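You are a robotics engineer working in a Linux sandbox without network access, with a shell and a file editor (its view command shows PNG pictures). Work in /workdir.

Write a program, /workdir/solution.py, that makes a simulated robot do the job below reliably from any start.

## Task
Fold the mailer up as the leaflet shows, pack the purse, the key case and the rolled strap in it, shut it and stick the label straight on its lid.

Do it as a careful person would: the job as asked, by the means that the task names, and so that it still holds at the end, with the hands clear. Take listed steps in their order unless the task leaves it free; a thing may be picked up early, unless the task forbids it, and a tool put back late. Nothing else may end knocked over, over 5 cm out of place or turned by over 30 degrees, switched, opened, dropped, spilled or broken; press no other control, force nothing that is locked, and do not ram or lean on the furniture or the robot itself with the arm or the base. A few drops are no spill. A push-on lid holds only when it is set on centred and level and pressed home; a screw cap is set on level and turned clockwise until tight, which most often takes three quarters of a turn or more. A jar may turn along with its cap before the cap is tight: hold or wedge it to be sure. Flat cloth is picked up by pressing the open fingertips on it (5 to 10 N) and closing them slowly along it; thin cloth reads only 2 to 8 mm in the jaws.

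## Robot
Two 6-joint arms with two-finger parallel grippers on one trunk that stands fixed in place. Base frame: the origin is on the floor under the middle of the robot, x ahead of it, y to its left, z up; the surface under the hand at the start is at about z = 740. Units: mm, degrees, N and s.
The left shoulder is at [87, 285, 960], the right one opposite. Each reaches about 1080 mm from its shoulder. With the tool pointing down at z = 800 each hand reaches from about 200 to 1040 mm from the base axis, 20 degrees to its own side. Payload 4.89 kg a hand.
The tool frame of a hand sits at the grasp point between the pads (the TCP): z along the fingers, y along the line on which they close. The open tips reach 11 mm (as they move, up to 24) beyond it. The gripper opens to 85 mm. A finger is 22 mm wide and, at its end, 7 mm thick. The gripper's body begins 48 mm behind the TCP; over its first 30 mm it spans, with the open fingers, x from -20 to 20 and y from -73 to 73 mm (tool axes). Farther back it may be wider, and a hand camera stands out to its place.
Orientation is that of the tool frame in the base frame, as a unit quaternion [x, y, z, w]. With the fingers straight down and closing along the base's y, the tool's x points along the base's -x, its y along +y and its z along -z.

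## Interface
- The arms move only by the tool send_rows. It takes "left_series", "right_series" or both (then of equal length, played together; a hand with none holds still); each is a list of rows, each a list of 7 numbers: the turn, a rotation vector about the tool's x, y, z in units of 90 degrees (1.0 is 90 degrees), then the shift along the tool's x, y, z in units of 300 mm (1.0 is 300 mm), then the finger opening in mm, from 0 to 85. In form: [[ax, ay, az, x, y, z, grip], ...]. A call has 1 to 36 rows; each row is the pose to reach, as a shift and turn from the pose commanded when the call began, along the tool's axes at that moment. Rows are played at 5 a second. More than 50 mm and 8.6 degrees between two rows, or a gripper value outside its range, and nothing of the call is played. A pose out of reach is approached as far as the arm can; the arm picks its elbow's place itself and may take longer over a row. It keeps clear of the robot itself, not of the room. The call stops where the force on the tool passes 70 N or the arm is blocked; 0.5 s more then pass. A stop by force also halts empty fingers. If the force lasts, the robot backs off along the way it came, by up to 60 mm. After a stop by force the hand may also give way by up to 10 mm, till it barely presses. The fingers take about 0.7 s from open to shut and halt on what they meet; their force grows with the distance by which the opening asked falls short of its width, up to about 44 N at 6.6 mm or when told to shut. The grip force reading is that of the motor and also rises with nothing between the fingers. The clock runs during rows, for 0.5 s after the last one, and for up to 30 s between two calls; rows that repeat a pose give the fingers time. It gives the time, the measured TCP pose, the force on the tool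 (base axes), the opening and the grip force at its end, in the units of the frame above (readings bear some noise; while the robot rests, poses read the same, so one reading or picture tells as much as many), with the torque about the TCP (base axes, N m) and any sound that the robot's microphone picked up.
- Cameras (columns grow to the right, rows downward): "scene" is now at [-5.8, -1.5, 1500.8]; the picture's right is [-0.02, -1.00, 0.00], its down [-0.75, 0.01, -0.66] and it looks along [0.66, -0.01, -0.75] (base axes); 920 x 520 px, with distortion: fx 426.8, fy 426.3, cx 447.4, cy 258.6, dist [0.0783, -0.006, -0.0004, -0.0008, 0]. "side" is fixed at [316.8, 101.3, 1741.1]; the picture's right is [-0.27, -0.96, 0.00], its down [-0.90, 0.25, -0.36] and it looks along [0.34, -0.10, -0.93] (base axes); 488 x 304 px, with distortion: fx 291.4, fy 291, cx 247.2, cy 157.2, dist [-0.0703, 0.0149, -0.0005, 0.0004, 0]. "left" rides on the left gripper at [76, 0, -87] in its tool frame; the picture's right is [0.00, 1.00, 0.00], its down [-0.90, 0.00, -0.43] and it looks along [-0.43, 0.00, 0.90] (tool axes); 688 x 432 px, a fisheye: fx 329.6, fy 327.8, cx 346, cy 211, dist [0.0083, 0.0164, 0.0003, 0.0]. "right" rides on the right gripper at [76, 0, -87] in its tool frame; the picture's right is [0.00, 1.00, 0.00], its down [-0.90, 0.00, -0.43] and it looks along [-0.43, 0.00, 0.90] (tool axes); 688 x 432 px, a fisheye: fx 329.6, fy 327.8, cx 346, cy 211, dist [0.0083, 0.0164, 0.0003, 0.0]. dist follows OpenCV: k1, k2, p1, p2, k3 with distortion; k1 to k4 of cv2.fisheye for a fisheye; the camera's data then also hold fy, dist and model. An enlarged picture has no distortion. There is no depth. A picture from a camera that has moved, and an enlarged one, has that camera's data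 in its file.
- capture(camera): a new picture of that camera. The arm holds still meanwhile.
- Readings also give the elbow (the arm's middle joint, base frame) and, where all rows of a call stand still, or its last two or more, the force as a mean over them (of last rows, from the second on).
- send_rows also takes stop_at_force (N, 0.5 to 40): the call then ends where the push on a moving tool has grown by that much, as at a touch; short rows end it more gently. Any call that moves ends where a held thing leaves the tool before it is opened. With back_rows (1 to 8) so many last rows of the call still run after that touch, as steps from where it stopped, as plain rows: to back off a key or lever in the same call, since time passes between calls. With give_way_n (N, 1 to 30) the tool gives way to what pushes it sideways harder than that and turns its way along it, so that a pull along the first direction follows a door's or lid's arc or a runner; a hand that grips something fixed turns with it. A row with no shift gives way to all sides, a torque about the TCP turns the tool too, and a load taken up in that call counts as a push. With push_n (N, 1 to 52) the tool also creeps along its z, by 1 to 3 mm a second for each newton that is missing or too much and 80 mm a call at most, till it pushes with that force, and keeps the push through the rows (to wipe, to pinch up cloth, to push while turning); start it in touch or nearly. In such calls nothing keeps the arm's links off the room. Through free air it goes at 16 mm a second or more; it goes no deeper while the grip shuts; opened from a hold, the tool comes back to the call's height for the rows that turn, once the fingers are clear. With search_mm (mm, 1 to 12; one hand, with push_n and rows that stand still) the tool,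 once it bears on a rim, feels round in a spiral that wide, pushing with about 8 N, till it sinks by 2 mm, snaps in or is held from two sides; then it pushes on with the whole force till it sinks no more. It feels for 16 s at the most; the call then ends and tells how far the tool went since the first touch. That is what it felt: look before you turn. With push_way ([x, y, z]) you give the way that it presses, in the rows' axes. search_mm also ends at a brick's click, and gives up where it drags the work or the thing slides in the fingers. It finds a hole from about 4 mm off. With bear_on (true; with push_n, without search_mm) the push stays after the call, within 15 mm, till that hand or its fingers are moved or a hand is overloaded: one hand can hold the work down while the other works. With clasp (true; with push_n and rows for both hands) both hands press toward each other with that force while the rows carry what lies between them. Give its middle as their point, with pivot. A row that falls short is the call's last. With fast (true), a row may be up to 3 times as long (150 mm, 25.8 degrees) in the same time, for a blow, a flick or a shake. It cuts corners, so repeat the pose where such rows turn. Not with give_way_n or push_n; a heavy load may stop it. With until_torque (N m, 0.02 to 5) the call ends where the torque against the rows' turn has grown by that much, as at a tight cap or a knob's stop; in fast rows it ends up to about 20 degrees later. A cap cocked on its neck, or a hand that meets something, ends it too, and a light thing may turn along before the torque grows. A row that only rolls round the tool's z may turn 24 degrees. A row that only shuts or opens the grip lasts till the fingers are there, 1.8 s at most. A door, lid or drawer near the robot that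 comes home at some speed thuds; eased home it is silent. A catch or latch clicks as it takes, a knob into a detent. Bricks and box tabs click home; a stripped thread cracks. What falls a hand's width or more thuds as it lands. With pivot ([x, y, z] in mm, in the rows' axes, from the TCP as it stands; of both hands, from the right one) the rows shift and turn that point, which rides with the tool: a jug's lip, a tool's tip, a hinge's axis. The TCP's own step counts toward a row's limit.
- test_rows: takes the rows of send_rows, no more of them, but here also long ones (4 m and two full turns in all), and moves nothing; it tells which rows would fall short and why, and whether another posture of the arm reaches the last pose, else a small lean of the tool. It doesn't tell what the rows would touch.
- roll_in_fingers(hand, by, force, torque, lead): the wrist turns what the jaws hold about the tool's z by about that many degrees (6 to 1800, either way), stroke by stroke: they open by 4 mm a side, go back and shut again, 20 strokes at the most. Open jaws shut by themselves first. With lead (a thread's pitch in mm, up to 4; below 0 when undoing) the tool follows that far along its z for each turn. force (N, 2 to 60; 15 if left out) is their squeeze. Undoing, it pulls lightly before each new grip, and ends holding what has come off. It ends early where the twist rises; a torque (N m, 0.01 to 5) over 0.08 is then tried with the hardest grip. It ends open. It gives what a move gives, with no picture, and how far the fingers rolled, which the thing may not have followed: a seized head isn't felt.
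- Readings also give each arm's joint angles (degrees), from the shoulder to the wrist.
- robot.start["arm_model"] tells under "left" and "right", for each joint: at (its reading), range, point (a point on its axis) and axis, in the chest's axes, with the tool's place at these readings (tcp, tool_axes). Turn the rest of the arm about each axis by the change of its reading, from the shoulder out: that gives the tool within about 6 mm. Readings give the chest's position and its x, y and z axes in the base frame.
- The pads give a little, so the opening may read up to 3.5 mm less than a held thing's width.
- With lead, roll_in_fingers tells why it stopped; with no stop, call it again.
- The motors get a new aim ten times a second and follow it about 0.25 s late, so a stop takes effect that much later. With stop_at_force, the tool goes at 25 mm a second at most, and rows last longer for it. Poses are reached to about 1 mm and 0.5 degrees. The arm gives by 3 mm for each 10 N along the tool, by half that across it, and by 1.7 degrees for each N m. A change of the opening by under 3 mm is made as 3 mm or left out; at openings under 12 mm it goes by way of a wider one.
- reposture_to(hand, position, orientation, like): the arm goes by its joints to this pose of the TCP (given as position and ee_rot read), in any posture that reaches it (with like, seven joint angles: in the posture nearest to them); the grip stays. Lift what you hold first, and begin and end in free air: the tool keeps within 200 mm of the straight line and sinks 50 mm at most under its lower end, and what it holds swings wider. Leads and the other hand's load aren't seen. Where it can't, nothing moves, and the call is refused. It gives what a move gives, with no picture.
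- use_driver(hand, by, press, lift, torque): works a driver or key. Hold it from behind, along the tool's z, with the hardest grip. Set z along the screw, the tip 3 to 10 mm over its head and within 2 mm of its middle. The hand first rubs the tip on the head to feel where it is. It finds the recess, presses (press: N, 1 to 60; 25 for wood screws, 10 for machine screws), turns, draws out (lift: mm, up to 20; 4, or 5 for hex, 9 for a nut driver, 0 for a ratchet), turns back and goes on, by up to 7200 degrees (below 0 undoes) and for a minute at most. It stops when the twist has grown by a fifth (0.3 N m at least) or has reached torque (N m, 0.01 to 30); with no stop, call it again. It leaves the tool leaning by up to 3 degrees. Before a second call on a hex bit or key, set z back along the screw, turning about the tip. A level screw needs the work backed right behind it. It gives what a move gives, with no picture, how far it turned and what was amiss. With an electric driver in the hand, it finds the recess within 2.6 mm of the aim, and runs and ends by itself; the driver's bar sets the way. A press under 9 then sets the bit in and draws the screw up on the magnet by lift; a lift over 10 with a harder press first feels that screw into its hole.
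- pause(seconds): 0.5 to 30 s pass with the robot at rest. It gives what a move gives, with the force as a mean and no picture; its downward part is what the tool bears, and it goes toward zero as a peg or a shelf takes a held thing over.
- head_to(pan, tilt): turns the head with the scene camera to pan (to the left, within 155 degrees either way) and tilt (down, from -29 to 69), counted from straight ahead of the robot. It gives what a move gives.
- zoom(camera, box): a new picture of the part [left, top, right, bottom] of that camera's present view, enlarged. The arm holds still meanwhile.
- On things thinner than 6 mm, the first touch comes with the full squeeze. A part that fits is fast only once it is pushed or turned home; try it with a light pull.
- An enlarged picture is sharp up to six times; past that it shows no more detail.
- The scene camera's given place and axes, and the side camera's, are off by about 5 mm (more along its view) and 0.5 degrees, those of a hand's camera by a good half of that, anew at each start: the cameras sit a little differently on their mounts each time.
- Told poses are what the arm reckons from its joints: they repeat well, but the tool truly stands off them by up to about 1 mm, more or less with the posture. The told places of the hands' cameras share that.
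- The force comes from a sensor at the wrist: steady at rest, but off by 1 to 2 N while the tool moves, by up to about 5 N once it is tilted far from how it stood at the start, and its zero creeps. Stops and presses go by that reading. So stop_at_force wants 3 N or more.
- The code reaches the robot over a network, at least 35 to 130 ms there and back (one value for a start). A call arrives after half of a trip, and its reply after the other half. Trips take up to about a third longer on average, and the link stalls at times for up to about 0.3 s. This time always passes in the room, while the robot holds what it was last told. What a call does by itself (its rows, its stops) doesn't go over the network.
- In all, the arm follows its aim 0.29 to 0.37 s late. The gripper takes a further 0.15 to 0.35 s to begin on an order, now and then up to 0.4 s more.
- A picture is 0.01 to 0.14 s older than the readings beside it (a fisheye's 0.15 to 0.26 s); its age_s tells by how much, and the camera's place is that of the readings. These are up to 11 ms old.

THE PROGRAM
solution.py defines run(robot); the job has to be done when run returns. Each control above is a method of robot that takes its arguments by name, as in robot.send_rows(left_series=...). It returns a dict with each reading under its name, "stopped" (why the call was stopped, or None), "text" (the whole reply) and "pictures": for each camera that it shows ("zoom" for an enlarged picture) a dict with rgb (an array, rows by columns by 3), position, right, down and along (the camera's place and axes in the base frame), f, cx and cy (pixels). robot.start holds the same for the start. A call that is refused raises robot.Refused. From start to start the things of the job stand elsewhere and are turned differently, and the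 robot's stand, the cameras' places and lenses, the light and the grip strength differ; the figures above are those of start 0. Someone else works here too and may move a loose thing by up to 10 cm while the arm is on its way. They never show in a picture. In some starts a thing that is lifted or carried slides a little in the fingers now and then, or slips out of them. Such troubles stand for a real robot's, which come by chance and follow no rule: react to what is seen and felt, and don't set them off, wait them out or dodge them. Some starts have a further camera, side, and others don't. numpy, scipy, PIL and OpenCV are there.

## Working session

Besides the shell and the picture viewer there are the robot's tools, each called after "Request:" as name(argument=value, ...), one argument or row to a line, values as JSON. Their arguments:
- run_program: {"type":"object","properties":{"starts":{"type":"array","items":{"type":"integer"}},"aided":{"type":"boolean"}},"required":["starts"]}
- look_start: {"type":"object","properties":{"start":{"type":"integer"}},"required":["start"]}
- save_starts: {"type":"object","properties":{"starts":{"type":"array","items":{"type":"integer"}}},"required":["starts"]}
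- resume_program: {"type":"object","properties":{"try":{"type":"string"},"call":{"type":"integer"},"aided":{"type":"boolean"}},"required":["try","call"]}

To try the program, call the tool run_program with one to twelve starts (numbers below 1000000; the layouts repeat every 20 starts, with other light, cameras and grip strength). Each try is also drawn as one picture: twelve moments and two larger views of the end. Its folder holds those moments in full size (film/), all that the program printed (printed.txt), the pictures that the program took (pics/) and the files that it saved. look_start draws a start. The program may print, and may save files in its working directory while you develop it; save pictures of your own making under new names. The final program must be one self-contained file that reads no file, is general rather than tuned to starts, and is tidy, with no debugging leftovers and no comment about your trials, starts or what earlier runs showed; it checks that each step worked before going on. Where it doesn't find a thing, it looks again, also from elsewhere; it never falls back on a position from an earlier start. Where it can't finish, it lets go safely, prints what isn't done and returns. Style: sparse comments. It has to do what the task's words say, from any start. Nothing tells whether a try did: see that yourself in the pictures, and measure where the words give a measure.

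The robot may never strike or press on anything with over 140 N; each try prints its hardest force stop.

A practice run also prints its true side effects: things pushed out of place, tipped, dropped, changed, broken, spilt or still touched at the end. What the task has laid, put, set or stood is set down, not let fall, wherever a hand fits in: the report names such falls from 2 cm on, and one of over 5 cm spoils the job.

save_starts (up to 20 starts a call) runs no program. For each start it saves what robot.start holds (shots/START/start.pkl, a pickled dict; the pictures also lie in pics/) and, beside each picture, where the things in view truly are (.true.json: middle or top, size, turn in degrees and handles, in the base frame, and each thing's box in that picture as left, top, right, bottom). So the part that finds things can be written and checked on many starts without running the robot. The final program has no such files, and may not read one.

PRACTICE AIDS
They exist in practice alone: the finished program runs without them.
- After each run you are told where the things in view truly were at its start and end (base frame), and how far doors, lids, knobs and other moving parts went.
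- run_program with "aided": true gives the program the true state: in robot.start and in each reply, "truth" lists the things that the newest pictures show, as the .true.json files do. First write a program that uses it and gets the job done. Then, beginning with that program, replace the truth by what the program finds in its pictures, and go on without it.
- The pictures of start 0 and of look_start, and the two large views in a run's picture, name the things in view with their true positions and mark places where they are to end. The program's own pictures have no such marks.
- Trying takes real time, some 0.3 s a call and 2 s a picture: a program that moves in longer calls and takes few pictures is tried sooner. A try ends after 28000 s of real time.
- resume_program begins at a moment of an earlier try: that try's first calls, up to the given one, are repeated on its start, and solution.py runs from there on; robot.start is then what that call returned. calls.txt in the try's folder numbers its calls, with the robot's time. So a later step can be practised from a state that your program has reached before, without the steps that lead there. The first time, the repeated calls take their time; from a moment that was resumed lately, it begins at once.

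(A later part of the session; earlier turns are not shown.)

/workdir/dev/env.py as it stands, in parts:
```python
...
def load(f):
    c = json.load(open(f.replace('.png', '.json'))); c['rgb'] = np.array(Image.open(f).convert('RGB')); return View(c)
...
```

```bash
cd /workdir; cat dev/s4.py dev/s5.py; echo ------; cat dev/m_fold2.py; echo -----; cat dev/m.py; cat dev/mk.sh dev/show.sh dev/devkit.py
```

```text
ERECT = {'front': 90, 'back': 90, **{f'{s} {n}': 90 for s in SIDE.values() for n in ('front ear', 'back ear', 'outer', 'top', 'inner')}}

def probe(r, hand, *way):
    rows = r.rows(hand, way, 150, 25)
    t = r.robot.test_rows(**{hand + '_series': r.series(hand, rows)})['text']
    return len(rows), t

def hold_front(r, s, u=28, z=28):
    hand, R = HAND[s], stance(90 * s, 20 * s)
    at = np.array([s * u, -54, z * 1.0])
    r.go(hand, (at + [s * 25, -5, 70], R, 30), (at + [0, -1, 0],), (at, None, 10), (at, None, 0), (None,), (None,), (None,))
    state(r, 'pinch')

def on_tuck(tuck, lid=0, phi=40, back=0):
    R = turn([1, 0, 0], lid + tuck) @ stance(90, phi)
    return on_panel('tuck', {**ERECT, 'lid': lid, 'tuck': tuck}, 35, 212 + 16) - R[:, 2] * back, R

def fold_tuck(r, most=92):
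    r.go('right', (*on_tuck(0, back=75), 40), on_tuck(0), (None, None, 10), (None, None, 0), (None,), (None,), (None,)); state(r, 'pinch')
    r.go('right', *[on_tuck(a) for a in np.linspace(0, most, 14)[1:]]); snap(r, tag='tuck')
    r.go('right', *[on_tuck(a) for a in np.linspace(most, most * 0.55, 7)[1:]], (None, None, 24), (None,), (None,), on_tuck(most * 0.55, back=70)); snap(r, tag='off')

def wing_way(s, most=172, lid=0):
    K = [-10, 45, 90, 135, 175]
    R = lambda a: stance(0, s * np.interp(a, K, [12, 25, 33, 29, 22]), np.interp(a, K, [18, 10, -4, -25, -36]))
    angles = np.r_[-10:most - 5:12, most]
    return angles, sweep(SIDE[s] + ' wing', SIDE[s] + ' wing', angles, (s * 117, 156), R, folds={**ERECT, 'lid': lid})

def fold_wing(r, s, most=172):
    _, way = wing_way(s, most)
    p0, R0 = way[0]
    r.go(HAND[s], ([s * 190, 0, 150], R0, 0), (p0 + [s * 55, 15, 10],), (p0 + [0, 10, 0],), *way[:5]); state(r, 'w40')
    r.go(HAND[s], *way[5:9]); state(r, 'w86')
    r.go(HAND[s], *way[9:13]); state(r, 'w134')
    r.go(HAND[s], *way[13:]); snap(r, tag='wing')
    wait(r, 4); state(r, 'held')
    r.go(HAND[s], *way[-3:5:-2], (way[6][0] + [s * 50, 0, 20],)); snap(r, tag='off')

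def release_front(r, s):
    hand = HAND[s]; t = r.tip(hand)
    r.go(hand, (t, None, 10), (t, None, 26), (None,), (None,), (t + [s * 20, -3, 55],))

def shut_way():
    way = []
    for th in np.r_[-3, 0:71:5]:
        b = np.interp(th, [-3, 0, 15, 30, 45, 55, 62, 70], [42, 50, 68, 85, 100, 108, 109, 105])
        R = stance(90, 0, np.interp(th, [0, 15, 30, 45, 55, 70], [30, 26, 14, 0, -9, -22]))
        way.append((th, b, touching('tuck', {**ERECT, 'lid': th, 'tuck': b}, (0, 212 + 29), R, 40, 1, gap=np.interp(th, [0, 45], [0, -3])), R, 40))
    return way

def on_lid(th, grip, lean, l=72, gap=0):
    R = stance(90, 0, lean)
    return touching('lid', {**ERECT, 'lid': th}, (0, 108.5 + l), R, grip, -1, gap=gap), R, grip

def shut(r):
    way = [w[2:] for w in shut_way()]
    RL = stance(-90, -32, 38)
    stop = touching('back', ERECT, (0, 54 + 36), RL)
    r.move({'right': [([60, -40, 230], stance(90, 0, 10), 40), (way[0][0] + [0, 8, 25], way[0][1])],
            'left': [([-190, 20, 130], None, 0), ([-170, 120, 110], RL), (stop + [-20, 30, 15],), (stop + [0, 5, 0],), (stop + [0, -4, 0],)]}); snap(r, tag='ready')
    for i in range(0, 16, 2):
        r.go('right', *way[i:i + 2], step=10)
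        if i in (6, 12, 14): snap(r, half=160, tag=f'shut{i}')
        else: state(r, f'shut{i}')
    r.go('right', on_lid(70, 64, -22, 66), (None,), (None,), step=3); state(r, 'open')
    r.go('right', on_lid(80, 64, -24, 70), step=5); state(r, 'down')
    r.go('right', on_lid(90, 64, -26, 72), step=5); state(r, 'down')
    r.go('right', on_lid(95, 64, -26, 72), step=5); state(r, 'down')
    wait(r, 10); state(r)
    r.move({'right': [(r.tip('right') + UP * 8,), (r.tip('right') + [0, -10, 40],), ([200, -80, 150],)], 'left': [(stop + [-20, 30, 15],)]}); snap(r, half=160, tag='left')
    wait(r, 10); state(r)

def lab(r, tag):
    t = truth(r).get('label')
    log(tag, 'label', t and (r.axes.T @ (np.array(t['centre']) - r.origin), t['yaw'], t['tilt'], t['foot_top_z']))

def level(tilt, skew):
    return turn([1, 0, 0], -tilt) @ turn(UP, skew) @ stance(90, 0, -90)

def take_label(r, skew, tilt=32, bite=13):
    R = level(tilt, skew)
    at = np.array([0, bite - 23 + 1, 72.]); up = np.array([0, 23, 75.]) + turn([1, 0, 0], -tilt) @ [0, bite - 46, 0]
    r.go('right', ([0, -20, 160], stance(90, 0, -40), 30), (at - R[:, 2] * 30, R), (at - R[:, 2] * 12,), (at,), (None,)); snap(r, half=90, c=(0, 0, 75), tag='in'); lab(r, 'in')
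    r.go('right', (at + [0, 1, 9], None, 30), (up - UP * 3, None, 10), (None,), (None,), step=4); state(r, 'lift'); lab(r, 'lift')
    r.go('right', (up, None, 0), (None,), (None,), (None,)); snap(r, half=90, c=(0, 0, 75), tag='shut'); lab(r, 'shut')
    r.go('right', (up + [0, -5, 25],), step=8); snap(r, half=90, c=(0, 0, 75), tag='up'); lab(r, 'up')

def lay_label(r, skew, bite=13, slope=30):
    R = level(slope, skew); top = 55.8
    p = np.array([20, 25, top]) + turn([1, 0, 0], -slope) @ [0, bite - 46, 0]
    low = np.array([20, 25 - 15.3 - 15.2, top + 9.5])
    RL = stance(0, 0, 30); at = np.array([20, 13, top + 3])
    r.move({'right': [(r.tip('right') + UP * 10,), (p + UP * 60, R), (p + UP * 8,), (None,)], 'left': [([-100, 80, 150], RL, 44), (at + [0, 35, 45],)]}, carrying=True)
    snap(r, half=110, c=(0, 0, 57), tag='over'); lab(r, 'over')
    r.go('right', (p,), (low,), (None,), step=2, carrying=True); snap(r, half=110, c=(0, 0, 57), tag='touch'); lab(r, 'touch')
    r.go('left', (at + UP * 14,), (at + UP * 3,), (None,)); r.bear('left', 10); snap(r, half=110, c=(0, 0, 57), tag='bear'); lab(r, 'bear')
    out = -R[:, 2]
    r.go('right', (low + UP * 4.3 - [0, 2.5, 0], None, 10), (None,), (None,), (None,)); state(r, 'open'); lab(r, 'open')
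    r.shift('right', [0, -24, 3], step=3); state(r, 'out'); lab(r, 'out')
    r.go('right', ([30, -40, 110],), ([170, -40, 150], stance(90, 10), 0)); snap(r, half=110, c=(0, 0, 57), tag='out'); lab(r, 'out')
    let_go(r, 'left', 75); lab(r, 'off')
    for v in (2, -13):
        r.go('left', ([20, v, 75], stance()), ([20, v, top + 3],), (None,)); r.bear('left', 10, 4); state(r, 'dab'); let_go(r, 'left', 75); lab(r, 'dab')
    r.go('left', ([-90, 0, 90], stance(-90, -20), 0), ([-90, 0, 65],), (None,)); r.bear('left', 18); snap(r, half=110, c=(0, 0, 57), tag='hold')
    for v in (17, 2, -13):
        r.go('right', ([-12, v, 80], stance(0, 12)), ([-12, v, top + 3],), (None,))
        r.go('right', *[(None,)] * 4, ([52, v, top + 3],), step=8, push_n=8, push_way=-UP); state(r, 'rub'); lab(r, 'rub')
        let_go(r, 'right', 80)
    r.go('right', ([170, -40, 150],)); let_go(r, 'left', 150); snap(r, half=110, c=(0, 0, 57), tag='end'); lab(r, 'end')
------

def swap(r, s):
    r.go(HAND[s], ([s * 170, -70, 115],))
    unpinch(r, -s); r.go(HAND[-s], ([-s * 170, -80, 115], stance(), 0)); state(r, 'free')
    pinch_front(r, s)

def main(r):
    let_go(r, 'left', 110); r.go('right', ([190, -40, 170], stance())); truebox(r); snap(r, tag='walls')
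    pinch_front(r, 1)
    carry(r, 'right', 528 + 32, 25, -90); state(r, 'B')
    front_ear(r, -1); back_ear(r, -1, 86)
    swap(r, -1)
    front_ear(r, 1); back_ear(r, 1, 80); snap(r, tag='ears')
    stand_back(r, 1, 72)
    r.go('right', ([180, -90, 120],))
    raise_outer(r, 1)
    swap(r, 1)
    raise_outer(r, -1)
    roll_in(r, -1)
    swap(r, -1)
    r.go('right', ([200, -90, 90],))
    roll_in(r, 1)
    r.go('right', ([200, -40, 150],)); snap(r, tag='done')
    carry(r, 'left', 528 + 85, 25, -90); snap(r, tag='C')
    unpinch(r, -1); r.go('left', ([-200, -60, 150],)); snap(r, tag='free')
    for n in ('purse', 'key case', 'rolled strap', 'mailer inside'): log(truth(r).get(n))
-----

def run(robot):
    r = Rig(robot); eyes = Eyes(r); t0=time.time()
    T = {t['name']: t for t in robot.start['truth']}
    r.set_frame(0, 0, -90)
    park = {'left': [([-420, 520, 310], stance())], 'right': [([420, 560, 310], stance())]}
    r.move(park)
    view = eyes.capture('scene'); eyes.balance('scene', view, 600, 0)
    blank = mailer({})
    place, score = search(view, 'green', blank, np.array([680., 0, 0]), (350, 500), np.arange(-180, 180, 4), 5, 3)
    place, share = refine(view, 'green', blank, place, (12, 6))
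    log(place, score, share)
    points = np.vstack(blank(place, view.position))[::10]
    looks = [('scene', eyes.zoom('scene', points))]
    x, y = np.clip(placed(place, [0, 53, 0])[:2], (480, -60), (640, 60))
    for s, hand in HAND.items():
        for roll in (s, -s):
            r.go(hand, ([-y + 84 * roll, x, 230], stance(90 * roll)), (None,), (None,), (None,))
            looks.append((hand, eyes.zoom(hand, points)))
        eyes.balance(hand, looks[-1][1], *place[:2]); looks[-2][1].tint = looks[-1][1].tint
        r.move({hand: park[hand]})
    log(eyes.calibrate(looks, place), *eyes.debug, place + eyes.debug[0][-8:-5], T['mailer'])
    view = eyes.capture('scene')
    edge = table_edge(view, np.arange(300, place[0] - 50, 1.5), np.arange(-600, 600, 5.))
    log(edge, table_edge(eyes.zoom('scene', [[edge[0], y, TABLE] for y in (-330, 330)], 30), edge[0] + np.arange(-15, 15, .5), np.arange(-330, 330, 3.)))
    p, s = search(view, 'wood', prism(oblong(130, 260), 9), np.array([680., 0, 0]), (350, 620), np.arange(-180, 0, 5), 5, 9)
    eyes.zoom('scene', placed(p, np.c_[oblong(130, 260), np.zeros(len(oblong(130, 260)))]))
    q, s = search(view, 'white', prism(oblong(80, 46), 75), np.array([680., 0, 0]), (350, 620), np.arange(-180, 0, 6), 4, 75)
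    eyes.zoom('scene', placed(q, [[0, 0, 75]]), 70)
    r.move({'left': [([-p[1], p[0] - 60, 170], stance())], 'right': [([-q[1], q[0] - 40, 200], stance())]}); r.go('left', (None,), (None,))
    eyes.zoom('left', placed(p, np.c_[oblong(130, 260), np.zeros(len(oblong(130, 260)))]))
    eyes.zoom('right', placed(q, [[0, 0, 75]]), 60)
    r.move(park)
    for z in (330, 150):
        r.go('right', ([-y + 60, min(x, 600), z], stance(90)), (None,), (None,), (None,)); eyes.zoom('right', points)
    log('clock', r.reply['clock'], 'wall', time.time() - t0, t0)
#!/bin/bash
cd /workdir; cat src/*.py dev/devkit.py "$@" > solution.py; python3 -m py_compile solution.py
#!/bin/bash
cd /workdir; d=$(ls -d runs/*/ | tail -1); cat $d/log.txt | sed -E "${F:-s/xxxx//}"; n=${3:-$(grep -c '\*$' $d/log.txt)}; python3 dev/mont.py pics/m.png ${1:-3} ${2:-600} $(ls $d/pics/*.png | grep -v /000_ | tail -$n)

import time
np.set_printoptions(precision=2, suppress=True, linewidth=200)
LOG=open('log.txt','w')
def log(*a): print(*a,file=LOG,flush=True)
```

```bash
cd /workdir; cat dev/env.py
```

```text
import glob, json, pickle
from PIL import Image
for _f in sorted(glob.glob('/workdir/src/*.py')): exec(compile(open(_f).read(), _f, 'exec'))
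np.set_printoptions(precision=1, suppress=True, linewidth=200)
def load(f):
    c = json.load(open(f.replace('.png', '.json'))); c['rgb'] = np.array(Image.open(f).convert('RGB')); return View(c)
def things(k):
    T = {}
    for f in glob.glob(f'/workdir/shots/{k}/pics/*.true.json'):
        for t in json.load(open(f))['things']: T[t['name']] = t
    return T
def sheet(images, cols, out='/workdir/pics/m.png'):
    h = max(i.shape[0] for i in images); w = max(i.shape[1] for i in images)
    S = np.zeros((h * -(-len(images) // cols), w * cols, 3), np.uint8)
    for n, i in enumerate(images):
        if i.ndim == 2: i = np.dstack([i] * 3)
        S[n // cols * h:n // cols * h + i.shape[0], n % cols * w:n % cols * w + i.shape[1]] = np.clip(i, 0, 255)
    Image.fromarray(S).save(out)
def overlay(v,faces,col=None):
    im=v.rgb.copy() if col is None else np.dstack([v.likeness(col)*255]*3).astype(np.uint8)
    for f in faces:
        for q in v.project(f):
            if abs(q).max()<5000: cv2.circle(im,(int(round(q[0])),int(round(q[1]))),1,(255,0,255),-1)
    return im
LAY=json.load(open('/workdir/dev/layouts.json'))
def calibrated(d,k):
    e=Eyes.__new__(Eyes); e.fix={c:np.zeros(6) for c in ('scene',*HANDS)}; e.tint={c:np.zeros(2) for c in e.fix}
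    m=LAY[str(k%20)]['T']['mailer']; place=np.array([*m['centre'][:2],m['yaw']])
    looks=list(zip(['scene','left','left','right','right'],[load(f) for f in sorted(glob.glob(d+'/pics/*zoom.png'))[:5]]))
    for c,v in looks: e.balance(c,v,*place[:2])
    ok=e.calibrate(looks,place+[-16,9,.7]); return e,ok,place,looks
```

```bash
cd /workdir; cat dev/clear.py; python3 - <<'E'
import json
L=json.load(open('dev/layouts.json'))
print(L['0'].keys()); print({k:(v if k!='T' else None) for k,v in L['0'].items()})
for n,t in L['0']['T'].items(): print(n,t.get('centre'),t.get('size'),t.get('yaw'))
for k in range(20):
    T=L[str(k)]['T']
    f=lambda n:(' %s(%d,%d,%d)'%(n[:6],T[n]['centre'][0],T[n]['centre'][1],T[n]['yaw'])) if n in T else ''
    print(k,{a:b for a,b in L[str(k)].items() if a!='T'},''.join(f(n) for n in T if n in('mailer','label','leaflet') or 'board' in n or 'tray' in n or 'feeder' in n))
E
```

```text
"""Offline clearance checks: hand cloud against the mailer's panels and boxes."""
import numpy as np, functools
exec(open('/workdir/src/a_base.py').read()); exec(open('/workdir/src/b_model.py').read())
np.set_printoptions(precision=1, suppress=True, linewidth=200)
@functools.lru_cache(None)
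def cloud(g):
    P=[]; sh=24-tip_reach(g)
    for d in np.r_[0,1.5,3,5,6,7:113:2]:
        o=np.interp(d+sh*(d>49),[0,6,7,39,49,92,102,112],[g/2+6.5,g/2+6.5,g/2+13,g/2+13,30+.42*g,62+.13*g,62+.13*g,37])
        i=g/2 if d<42 else max(0,np.interp(d,[42,72-sh],[g/2,0 if g<30 else 15])) if d<72-sh else 0
        w=np.interp(d,[0,1.5,3,5,39,44],[6,9.6,10.6,11,11,13.5])
        for s in(-1,1):
            for y in np.linspace(i,o,max(2,int((o-i)/3))):
                ww=19.5 if d>42 and y<20+g/2*np.interp(d,[42,95],[1,0]) else w
                if d>80 and y<30: ww=max(ww,np.interp(d,[90,112],[19.5,32]))
                for x in((-ww,0,ww) if y not in(i,o) else np.linspace(-ww,ww,7)): P.append([x,s*y,-d])
    for d in np.r_[112:320:4]-sh:
        r=np.interp(d+sh,[112,160,200,215],[37.5,38,42,58])
        P+=[[r*np.cos(a),r*np.sin(a),-d] for a in np.arange(0,6.28,.1)]
    for x in np.r_[62:101:4]:
        for y in(-13,0,13): P+=[[x,y,-d+sh] for d in np.r_[104:145:4]]
    for x in np.r_[36:70:4]: P+=[[x,y,-d+sh] for y in(-6,6) for d in(122,132,142)]
    for x in(-57,-47): P+=[[x,y,-d+sh] for y in np.r_[-20:21:5] for d in np.r_[104:151:4]]
    return np.array(P)
def poly_dist(outline,q):
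    e=np.roll(outline,-1,0)-outline; rel=q[:,None]-outline
    t=np.clip((rel*e).sum(2)/(e*e).sum(1),0,1)
    return np.where(inside(outline,q),0,np.linalg.norm(rel-t[...,None]*e,axis=2).min(1))
def gaps(tip,R,g,folds,mind=0):
    C=cloud(round(g)); C=C[-C[:,2]>=mind]; W=C@R.T+tip; out={}
    for n in NET:
        P,t=panel_pose(n,folds); L=(W-t)@P
        k=np.abs(L[:,2])<40
        if not k.any(): continue
        d=np.hypot(poly_dist(NET[n][3],L[k,:2]),np.maximum(np.abs(L[k,2])-1.5,0)); i=d.argmin()
        out[n]=(d[i],C[k][i])
    out['table']=(W[:,2].min(),C[W[:,2].argmin()])
    return out
def report(rows,limit=7,skip=('table',),mind=0):
    """rows: (label,tip,R,grip,folds)"""
    for lab,tip,R,g,f in rows:
        G=gaps(np.array(tip,float),R,g,f,mind)
        print(f'{lab!s:>6} {np.round(tip)}',*[f"| {n} {d:.1f} d{-c[2]:.0f}" for n,(d,c) in G.items() if d<limit and n not in skip])
def depth_behind(tip,R,g,folds,name):
    """how far the hand reaches behind (outer side) / in front of a panel's mid plane, within its outline"""
    W=cloud(round(g))@R.T+tip; P,t=panel_pose(name,folds); L=(W-t)@P; k=inside(NET[name][3],L[:,:2])
    return (L[k,2].min(),L[k,2].max()) if k.any() else (np.nan,np.nan)
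def extent(rows):
    W=np.vstack([cloud(round(g))@R.T+np.array(tip) for _,tip,R,g,_ in rows]); return W
dict_keys(['xe', 'ang', 'board', 'feeder', 'label', 'T'])
{'xe': 533.0, 'ang': -0.25, 'board': [[838.9525070347065, 308.3275147859832], [580.8905076079627, 276.6414855006449], [565.0474929652935, 405.6724852140168], [823.1094923920373, 437.3585144993551]], 'feeder': [[758.7762021133566, -314.20487116785034], [641.9245700018513, -330.62729708113807], [625.2237978866434, -211.79512883214966], [742.0754299981487, -195.37270291886193]], 'label': [[661.3430896194587, -308.4097414275813], [615.7907584573466, -314.8117040717443], [604.6569103805413, -235.5902585724187], [650.2092415426534, -229.18829592825568]], 'T': None}
mailer [637.0, 42.0, 741.0] [186.0, 108.0, 3.0] -81.0
purse [617.0, 347.0, 758.0] [56.0, 50.0, 19.0] -77.0
mailer inside None [142.0, 81.0] -81.0
key case [702.0, 357.0, 758.0] [72.0, 34.0, 18.0] -88.0
rolled strap [786.0, 366.0, 759.0] [52.0, 52.0, 20.0] 97.0
label [633.0, -272.0, 815.0] [80.0, 46.0, 0.0] -82.0
label feeder [692.0, -263.0, 777.0] [120.0, 118.0, 75.0] -82.0
mailer right inner wall [665.0, -138.0, 741.0] None None
mailer right wall top [660.0, -108.0, 741.0] None None
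mailer right front ear [575.0, -82.0, 741.0] None None
mailer right outer wall [655.0, -77.0, 741.0] None None
mailer right back ear [734.0, -58.0, 741.0] None None
mailer front wall [557.0, 30.0, 741.0] None None
mailer left inner wall [610.0, 222.0, 741.0] None None
order board [702.0, 357.0, 744.0] [130.0, 260.0, 9.0] -83.0
mailer right lid wing [813.0, -34.0, 741.0] None None
0 {'xe': 533.0, 'ang': -0.25, 'board': [[838.9525070347065, 308.3275147859832], [580.8905076079627, 276.6414855006449], [565.0474929652935, 405.6724852140168], [823.1094923920373, 437.3585144993551]], 'feeder': [[758.7762021133566, -314.20487116785034], [641.9245700018513, -330.62729708113807], [625.2237978866434, -211.79512883214966], [742.0754299981487, -195.37270291886193]], 'label': [[661.3430896194587, -308.4097414275813], [615.7907584573466, -314.8117040717443], [604.6569103805413, -235.5902585724187], [650.2092415426534, -229.18829592825568]]}  mailer(637,42,-81) label(633,-272,-82) label (692,-263,-82) order (702,357,-83)
1 {'xe': 588.0, 'ang': -0.75, 'board': [[910.863367629858, 417.380624220017], [658.5864787980988, 354.4809313641034], [627.136632370142, 480.619375779983], [879.4135212019012, 543.5190686358966]], 'feeder': [[893.4674641008195, -304.155361734076], [777.6354564539952, -281.6399002796437], [800.5325358991805, -163.844638265924], [916.3645435460048, -186.36009972035632]], 'label': [[802.9450654042345, -265.6536942315671], [757.7902149656419, -256.876480444246], [773.0549345957655, -178.3463057684329], [818.2097850343581, -187.12351955575397]]}  mailer(743,129,-54) label(788,-222,-101) label (847,-234,-101) order (769,449,-76)
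2 {'xe': 481.0, 'ang': 0.75, 'board': [[553.6878605600625, 328.4382408490926], [809.7378763432366, 373.58676704249444], [832.3121394399375, 245.56175915090742], [576.2621236567634, 200.41323295750553]], 'feeder': [[724.5139855064441, -483.08095002289764], [621.3088600639954, -425.8734148338299], [679.4860144935559, -320.91904997710236], [782.6911399360046, -378.1265851661701]], 'label': [[649.7238684543527, -419.1354095512416], [609.4913619259404, -396.83416701991007], [648.2761315456473, -326.8645904487584], [688.5086380740596, -349.16583298008993]]}  mailer(637,-108,-124) label(649,-373,-119) label (702,-402,-119) order (693,287,100)
3 {'xe': 439.0, 'ang': 0.25, 'board': [[460.7825026728547, 350.77332168015226], [720.149155740409, 368.91000485362486], [729.2174973271453, 239.2266783198477], [469.850844259591, 221.08999514637514]], 'feeder': [[773.9630732259087, -391.20236879094006], [663.0793439731715, -431.560745703369], [622.0369267740913, -318.79763120905994], [732.9206560268285, -278.439254296631]], 'label': [[677.2937360111026, -404.72124153494593], [634.0678754549508, -420.4541681279267], [606.7062639888974, -345.27875846505407], [649.9321245450492, -329.5458318720733]]}  mailer(564,-8,-98) label(642,-375,-70) label (698,-355,-70) order (595,295,94)
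4 {'xe': 436.0, 'ang': -0.25, 'board': [[875.0, 319.0], [615.0, 319.0], [615.0, 449.0], [875.0, 449.0]], 'feeder': [[695.0, -301.0], [577.0, -301.0], [577.0, -181.0], [695.0, -181.0]], 'label': [[599.0, -282.0], [553.0, -282.0], [553.0, -202.0], [599.0, -202.0]]}  mailer(619,61,-128) label(576,-242,-90) label (636,-241,-90) order (745,384,-90)
5 {'xe': 431.0, 'ang': 0.25, 'board': [[499.6620032974131, 291.89764445728656], [479.7209135873814, 551.1318106876977], [609.3379967025869, 561.1023555427134], [629.2790864126187, 301.8681893123024]], 'feeder': [[705.1761987113409, -360.9383057495021], [591.7473185906192, -328.4130977630962], [624.8238012886591, -213.0616942504979], [738.2526814093808, -245.5869022369038]], 'label': [[618.0835247739013, -315.79012702132377], [573.8654867607387, -303.1108086537418], [595.9164752260987, -226.20987297867626], [640.1345132392613, -238.8891913462582]]}  mailer(550,15,-70) label(607,-271,-106) label (665,-287,-106) order (554,426,184)
6 {'xe': 489.0, 'ang': 0.5, 'board': [[792.1146067887543, 238.27871265168142], [532.1542060480925, 233.74108697798772], [529.8853932112457, 363.7212873483186], [789.8457939519075, 368.2589130220123]], 'feeder': [[796.9206560268285, -362.560745703369], [686.0369267740913, -322.20236879094006], [727.0793439731715, -209.43925429663102], [837.9630732259087, -249.79763120905994]], 'label': [[712.9321245450492, -311.4541681279267], [669.7062639888974, -295.721241534946], [697.0678754549508, -220.54583187207328], [740.2937360111026, -236.27875846505404]]}  mailer(594,2,-100) label(705,-266,-110) order (661,301,-89) label (762,-286,-110)
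7 {'xe': 488.0, 'ang': 0.0, 'board': [[880.4200023623033, 304.28540592937003], [620.776323326114, 317.8927545525354], [627.5799976376967, 447.71459407062997], [887.223676673886, 434.1072454474646]], 'feeder': [[817.7627615862639, -308.9443517361794], [703.2678658856962, -337.4911354169402], [674.2372384137361, -221.05564826382061], [788.7321341143038, -192.50886458305982]], 'label': [[719.9936775283346, -313.2476254522475], [675.3600741196387, -324.3760326498322], [656.0063224716654, -246.75237454775248], [700.6399258803613, -235.6239673501678]]}  mailer(651,22,-88) label(688,-280,-76) label (746,-265,-76) order (754,376,-93)
8 {'xe': 574.0, 'ang': 0.25, 'board': [[959.493496285478, 181.76737657626728], [700.917803489727, 208.94477702585718], [714.506503714522, 338.2326234237327], [973.082196510273, 311.0552229741428]], 'feeder': [[876.4357892378904, -511.32639140593284], [761.0143723513013, -486.79281188943725], [785.9637752494324, -369.41509980138056], [901.3851921360215, -393.94867931787616]], 'label': [[787.1809271841671, -471.9078729181607], [742.1861375504121, -462.34393514054375], [758.8190728158329, -384.0921270818393], [803.8138624495879, -393.65606485945625]]}  mailer(672,-120,-95) label(773,-428,-102) order (837,260,-96) label (831,-440,-102)
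9 {'xe': 437.0, 'ang': 0.25, 'board': [[788.755484788196, 329.21743250661405], [542.9206551323737, 413.86515266547474], [585.244515211804, 536.782567493386], [831.0793448676263, 452.13484733452526]], 'feeder': [[700.405084030669, -298.838493054888], [583.0515003772126, -286.50413438930485], [595.594915969331, -167.16150694511202], [712.9484996227874, -179.49586561069515]], 'label': [[606.6928650627641, -268.18503046988695], [560.9448578758236, -263.3767211595749], [569.3071349372359, -183.81496953011305], [615.0551421241764, -188.6232788404251]]}  mailer(579,62,-82) label(588,-226,-96) order (687,433,-109) label (648,-233,-96)
10 {'xe': 480.0, 'ang': -0.25, 'board': [[563.9524076561235, 444.3148664922006], [813.8804486000864, 372.6491539797808], [778.0475923438765, 247.68513350779938], [528.1195513999136, 319.3508460202192]], 'feeder': [[801.7713609611408, -395.2867650547393], [685.9393533143165, -417.8022265091716], [663.0422738691311, -300.0069644954519], [778.8742815159554, -277.4915030410196]], 'label': [[704.2097850343581, -393.876480444246], [659.0549345957655, -402.6536942315671], [643.7902149656419, -324.123519555754], [688.9450654042345, -315.3463057684329]]}  mailer(632,38,-85) label(674,-359,-79) order (671,346,74) label (732,-347,-79)
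11 {'xe': 488.0, 'ang': 0.0, 'board': [[791.6154045971734, 377.73643188579996], [531.619902750336, 379.26581719078126], [532.3845954028266, 509.26356811420004], [792.380097249664, 507.73418280921874]], 'feeder': [[698.990770561697, -303.73431609340213], [584.0151029170393, -277.1900916808261], [611.009229438303, -160.26568390659787], [725.9848970829607, -186.80990831917393]], 'label': [[609.4124693163058, -263.1486768413183], [564.591446336185, -252.8009283415005], [582.5875306836942, -174.85132315868168], [627.408553663815, -185.1990716584995]]}  mailer(639,181,-127) label(596,-219,-103) label (655,-232,-103) order (662,443,269)
12 {'xe': 389.0, 'ang': 0.0, 'board': [[716.567724504983, 253.13673831654606], [459.76875595024705, 212.46377740608602], [439.43227549501705, 340.8632616834539], [696.231244049753, 381.536222593914]], 'feeder': [[629.0, -425.0], [511.0, -425.0], [511.0, -305.0], [629.0, -305.0]], 'label': [[533.0, -405.0], [487.0, -405.0], [487.0, -325.0], [533.0, -325.0]]}  mailer(482,-22,-84) label(510,-365,-90) order (578,297,-81) label (570,-365,-90)
13 {'xe': 484.0, 'ang': 0.5, 'board': [[573.7825026728547, 421.77332168015226], [833.149155740409, 439.91000485362486], [842.2174973271453, 310.22667831984774], [582.850844259591, 292.08999514637514]], 'feeder': [[780.4648875305735, -356.22034954775273], [685.0008821943297, -286.86168977724094], [755.5351124694265, -189.77965045224727], [850.9991178056703, -259.13831022275906]], 'label': [[714.0959807789249, -283.87974057772476], [676.8811990376773, -256.841618972271], [723.9040192210751, -192.12025942227524], [761.1188009623227, -219.15838102772898]]}  mailer(625,-47,-78) label(719,-238,-126) order (708,366,94) label (768,-273,-126)
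14 {'xe': 586.0, 'ang': 0.0, 'board': [[653.7454336928629, 447.5363727182947], [913.3818379589179, 461.28182941473284], [920.2545663071371, 331.4636272817053], [660.6181620410821, 317.71817058526716]], 'feeder': [[865.6708905406821, -307.96947496649284], [747.9583326100228, -299.7382110646861], [756.3291094593179, -180.03052503350716], [874.0416673899772, -188.26178893531394]], 'label': [[772.1537142062109, -281.50696090650786], [726.265767894259, -278.29816311427805], [731.8462857937891, -198.49303909349214], [777.734232105741, -201.70183688572192]]}  mailer(684,69,-105) label(752,-240,-94) label (811,-244,-94) order (787,389,93)
15 {'xe': 487.0, 'ang': 0.5, 'board': [[499.5799976376968, 487.71459407063], [759.223676673886, 474.1072454474646], [752.4200023623032, 344.28540592937], [492.77632332611404, 357.8927545525354]], 'feeder': [[757.3948911612097, -339.0219125937929], [647.9871963223287, -294.8183345707152], [692.9399875322381, -183.5562720227007], [802.347682371119, -227.75985004577836]], 'label': [[676.3409649183997, -284.70330583123746], [633.6905076083274, -267.4714025341055], [663.6590350816003, -193.29669416876254], [706.3094923916726, -210.52859746589448]]}  mailer(632,46,-106) label(670,-239,-112) order (626,416,87) label (725,-261,-112)
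16 {'xe': 379.0, 'ang': 0.25, 'board': [[690.3237790821725, 250.84851247635845], [441.6845425317833, 174.83186924844694], [403.67622091782755, 299.15148752364155], [652.3154574682167, 375.16813075155306]], 'feeder': [[710.9438696279901, -450.0205536891832], [592.9618415995359, -447.96116972958373], [595.0561303720099, -327.9794463108168], [713.0381584004641, -330.03883027041627]], 'label': [[615.2984007311056, -428.39531315431316], [569.3054067539117, -427.5925024581981], [570.7015992688944, -347.60468684568684], [616.6945932460883, -348.4074975418019]]}  mailer(500,-76,-103) label(593,-388,-91) order (547,275,-73) label (653,-389,-91)
17 {'xe': 495.0, 'ang': 0.0, 'board': [[611.776323326114, 327.1072454474646], [871.4200023623033, 340.71459407062997], [878.223676673886, 210.8927545525354], [618.5799976376967, 197.28540592937003]], 'feeder': [[780.0954988232819, -377.4615242270663], [677.9045011767181, -318.4615242270663], [737.9045011767181, -214.53847577293368], [840.0954988232819, -273.5384757729337]], 'label': [[706.9185842870421, -312.1410161513775], [667.0814157129579, -289.1410161513776], [707.0814157129579, -219.85898384862244], [746.9185842870421, -242.85898384862244]]}  mailer(621,-69,-94) label(707,-266,-120) order (745,269,93) label (759,-296,-120)
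18 {'xe': 433.0, 'ang': 0.25, 'board': [[646.8155274783519, 469.96580769090974], [887.8833296657166, 372.56809340277266], [839.1844725216481, 252.0341923090903], [598.1166703342834, 349.43190659722734]], 'feeder': [[744.9438696279901, -363.0205536891832], [626.9618415995359, -360.96116972958373], [629.0561303720099, -240.9794463108168], [747.0381584004641, -243.03883027041624]], 'label': [[649.2984007311056, -340.39531315431316], [603.3054067539117, -339.5925024581981], [604.7015992688944, -259.60468684568684], [650.6945932460883, -260.4074975418019]]}  mailer(597,71,-84) label(627,-300,-91) label (687,-302,-91) order (743,361,68)
19 {'xe': 538.0, 'ang': -0.25, 'board': [[620.4132329575056, 244.26212365676338], [665.5617591509074, 500.31213943993754], [793.5867670424944, 477.7378763432366], [748.4382408490926, 221.68786056006246]], 'feeder': [[727.4648875305735, -417.22034954775273], [632.0008821943297, -347.86168977724094], [702.5351124694265, -250.77965045224727], [797.9991178056703, -320.13831022275906]], 'label': [[661.0959807789249, -344.87974057772476], [623.8811990376773, -317.841618972271], [670.9040192210751, -253.12025942227524], [708.1188009623227, -280.158381027729]]}  mailer(697,-22,-123) label(666,-299,-126) order (707,361,170) label (715,-334,-126)
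```

View /workdir/start0/pics/000_scene.png

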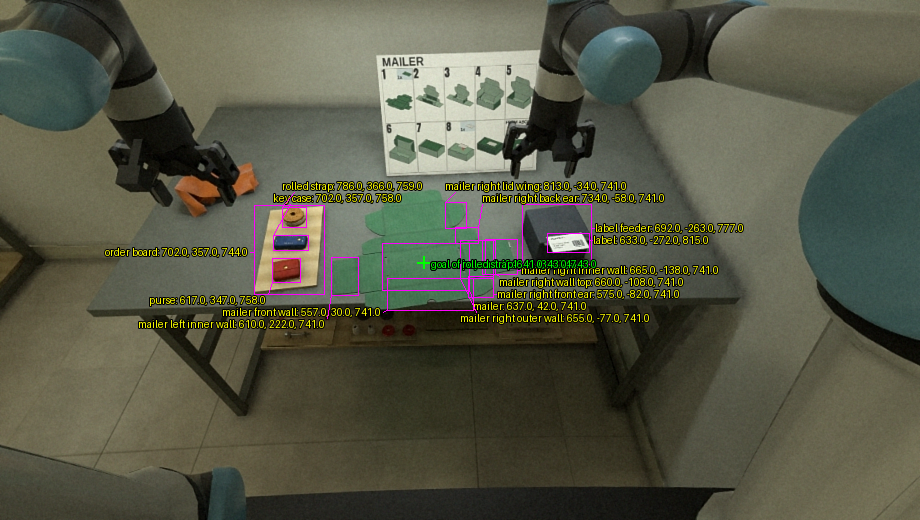

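```bash
cd /workdir; cat dev/devkit_old.py; python3 - <<'E'
import json
d=json.load(open('shots/0/pics/000_scene.true.json'))
for t in d['things'][:9]: print(t)
print(len(d['things']))
E
ls runs | tail -12; ls runs/057_*0/ | head; tail -5 $(ls -d runs/057_* | head -1)/calls.txt
```

```text
np.set_printoptions(precision=1, suppress=True, linewidth=200)
LOG=open('log.txt','w')
def log(*a): print(*a,file=LOG,flush=True)
NCALL=[0]
def _noted(s):
    NCALL[0]+=1
    for l in s.reply['text'].split('\n'):
        if not l.startswith(('left_','right_','chest','head','clock','left joints','right joints','stops so far')): log('   >',l[:200])
Rig.noted=_noted
def truth(r): return {t['name']:t for t in r.reply.get('truth',[])}
def truebox(r):
    t=truth(r).get('mailer')
    if t: r.set_frame(t['centre'][0],t['centre'][1],t['yaw'])
    else: r.set_frame(*BOX)
def state(r,tag='',hands=HANDS,mark=''):
    T=truth(r); m=T.get('mailer')
    ab=lambda n:''.join(w[0] for w in n.split()[1:]) if n!='mailer lid' else 'lid'
    f=lambda v:'['+' '.join(f'{x:.0f}' for x in v)+']'
    g=lambda v:'['+' '.join(f'{x:.1f}' for x in v)+']'
    log(f"{tag:8s} t{r.reply['clock']:.0f}",*[f"{h[0].upper()}{f(r.tip(h,True))}F{g(r.force(h))}w{r.width(h):.0f}" for h in hands],
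        f"box({' '.join(f'{x:.0f}' for x in r.axes.T@(np.array(m['centre'])-r.origin))} y{m['yaw']:.0f} t{m['tilt']})" if m else '', ' '.join(f"{ab(n)}={t['now']:.{1 if 'inner' in n or 'top' in n else 0}f}" for n,t in sorted(T.items()) if 'now' in t and abs(t['now'])>1.6)+mark)
SCENE=[None]; BOX=(608,25,-89)
def snap(r,half=230,c=(0,20,50),tag=None):
    if SCENE[0] is None: SCENE[0]=r.robot.start.get('pictures',{}).get('scene') or r.robot.capture(camera='scene')['pictures']['scene']
    k=SCENE[0]; d=r.origin+r.axes@np.array(c)-k['position']; z=d@k['along']
    x=k['cx']+k['f']*(d@k['right'])/z; y=k['cy']+k['f']*(d@k['down'])/z; q=half*k['f']/z
    r.reply={**r.reply,**r.robot.zoom(camera='scene',box=[int(x-q),int(y-q*.62),int(x+q),int(y+q*.62)])}
    state(r,tag or '',mark='*')

def run(robot):
    r = Rig(robot)
    if 'mailer' not in truth(r): r.reply = {**r.reply, **robot.capture(camera='scene')}
    truebox(r); state(r, 'start')
    try: main(r)
    except Trouble as e:
        log('TROUBLE', e); snap(r, tag='trouble')

def peek(r, cam, at, half=40):
    k = r.robot.capture(camera=cam)['pictures'][cam]
    d = r.origin + r.axes @ np.array(at, float) - k['position']
    x, y, z = d @ k['right'], d @ k['down'], d @ k['along']
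    if cam in HANDS:
        rr = np.hypot(x, y); th = np.arctan2(rr, z); x, y = x / rr * th, y / rr * th
    else: x, y = x / z, y / z
    x, y, q = k['cx'] + k['f'] * x, k['cy'] + k['f'] * y, half * k['f'] / np.linalg.norm(d)
    H, W = k['rgb'].shape[:2]
    try: r.reply = {**r.reply, **r.robot.zoom(camera=cam, box=[int(max(0, x - q)), int(max(0, y - q)), int(min(W, x + q)), int(min(H, y + q))])}
    except Exception as e: log(e)
    state(r, 'peek')
{'name': 'mailer', 'centre': [637.0, 42.0, 741.0], 'size': [186.0, 108.0, 3.0], 'yaw': -81.0, 'tilt': 0, 'foot_top_z': [740.0, 743.0], 'box': [382, 243, 469, 290]}
{'name': 'purse', 'centre': [617.0, 347.0, 758.0], 'size': [56.0, 50.0, 19.0], 'yaw': -77.0, 'tilt': 0, 'foot_top_z': [749.0, 767.0], 'box': [272, 258, 300, 282]}
{'name': 'mailer inside', 'top': [641.0, 43.0, 743.0], 'size': [142.0, 81.0], 'yaw': -81.0}
{'name': 'key case', 'centre': [702.0, 357.0, 758.0], 'size': [72.0, 34.0, 18.0], 'yaw': -88.0, 'tilt': 0, 'foot_top_z': [749.0, 767.0], 'box': [273, 235, 308, 250]}
{'name': 'rolled strap', 'centre': [786.0, 366.0, 759.0], 'size': [52.0, 52.0, 20.0], 'yaw': 97.0, 'tilt': 0, 'foot_top_z': [749.0, 769.0], 'box': [282, 207, 306, 227]}
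{'name': 'label', 'centre': [633.0, -272.0, 815.0], 'size': [80.0, 46.0, 0.0], 'yaw': -82.0, 'tilt': 0, 'foot_top_z': [815.0, 816.0], 'box': [547, 233, 589, 252]}
{'name': 'label feeder', 'centre': [692.0, -263.0, 777.0], 'size': [120.0, 118.0, 75.0], 'yaw': -82.0, 'tilt': 0, 'foot_top_z': [740.0, 815.0], 'box': [522, 204, 591, 264]}
{'name': 'mailer right inner wall', 'centre': [665.0, -138.0, 741.0], 'handles': [[668.0, -157.0, 741.0]], 'moves': 'turns', 'axis': [-0.99, -0.15, 0.0], 'pivot': [661.0, -111.0, 741.0], 'now': 0.0, 'shut_open': [90.0, 0.0], 'box': [485, 239, 517, 274]}
{'name': 'mailer right wall top', 'centre': [660.0, -108.0, 741.0], 'moves': 'turns', 'axis': [-0.99, -0.15, 0.0], 'pivot': [660.0, -104.0, 741.0], 'now': 0.0, 'shut_open': [90.0, 0.0], 'box': [482, 240, 495, 274]}
16
056_start0
056_start1
056_start12
056_start16
057_start0
057_start111
057_start134
057_start159
057_start22
057_start44
057_start65
057_start88
calls.txt
film
film.png
log.txt
pics
printed.txt
solution.py
22 41.7 s send_rows
23 45.3 s send_rows
24 45.5 s zoom
25 47.8 s send_rows
26 48.0 s zoom
```

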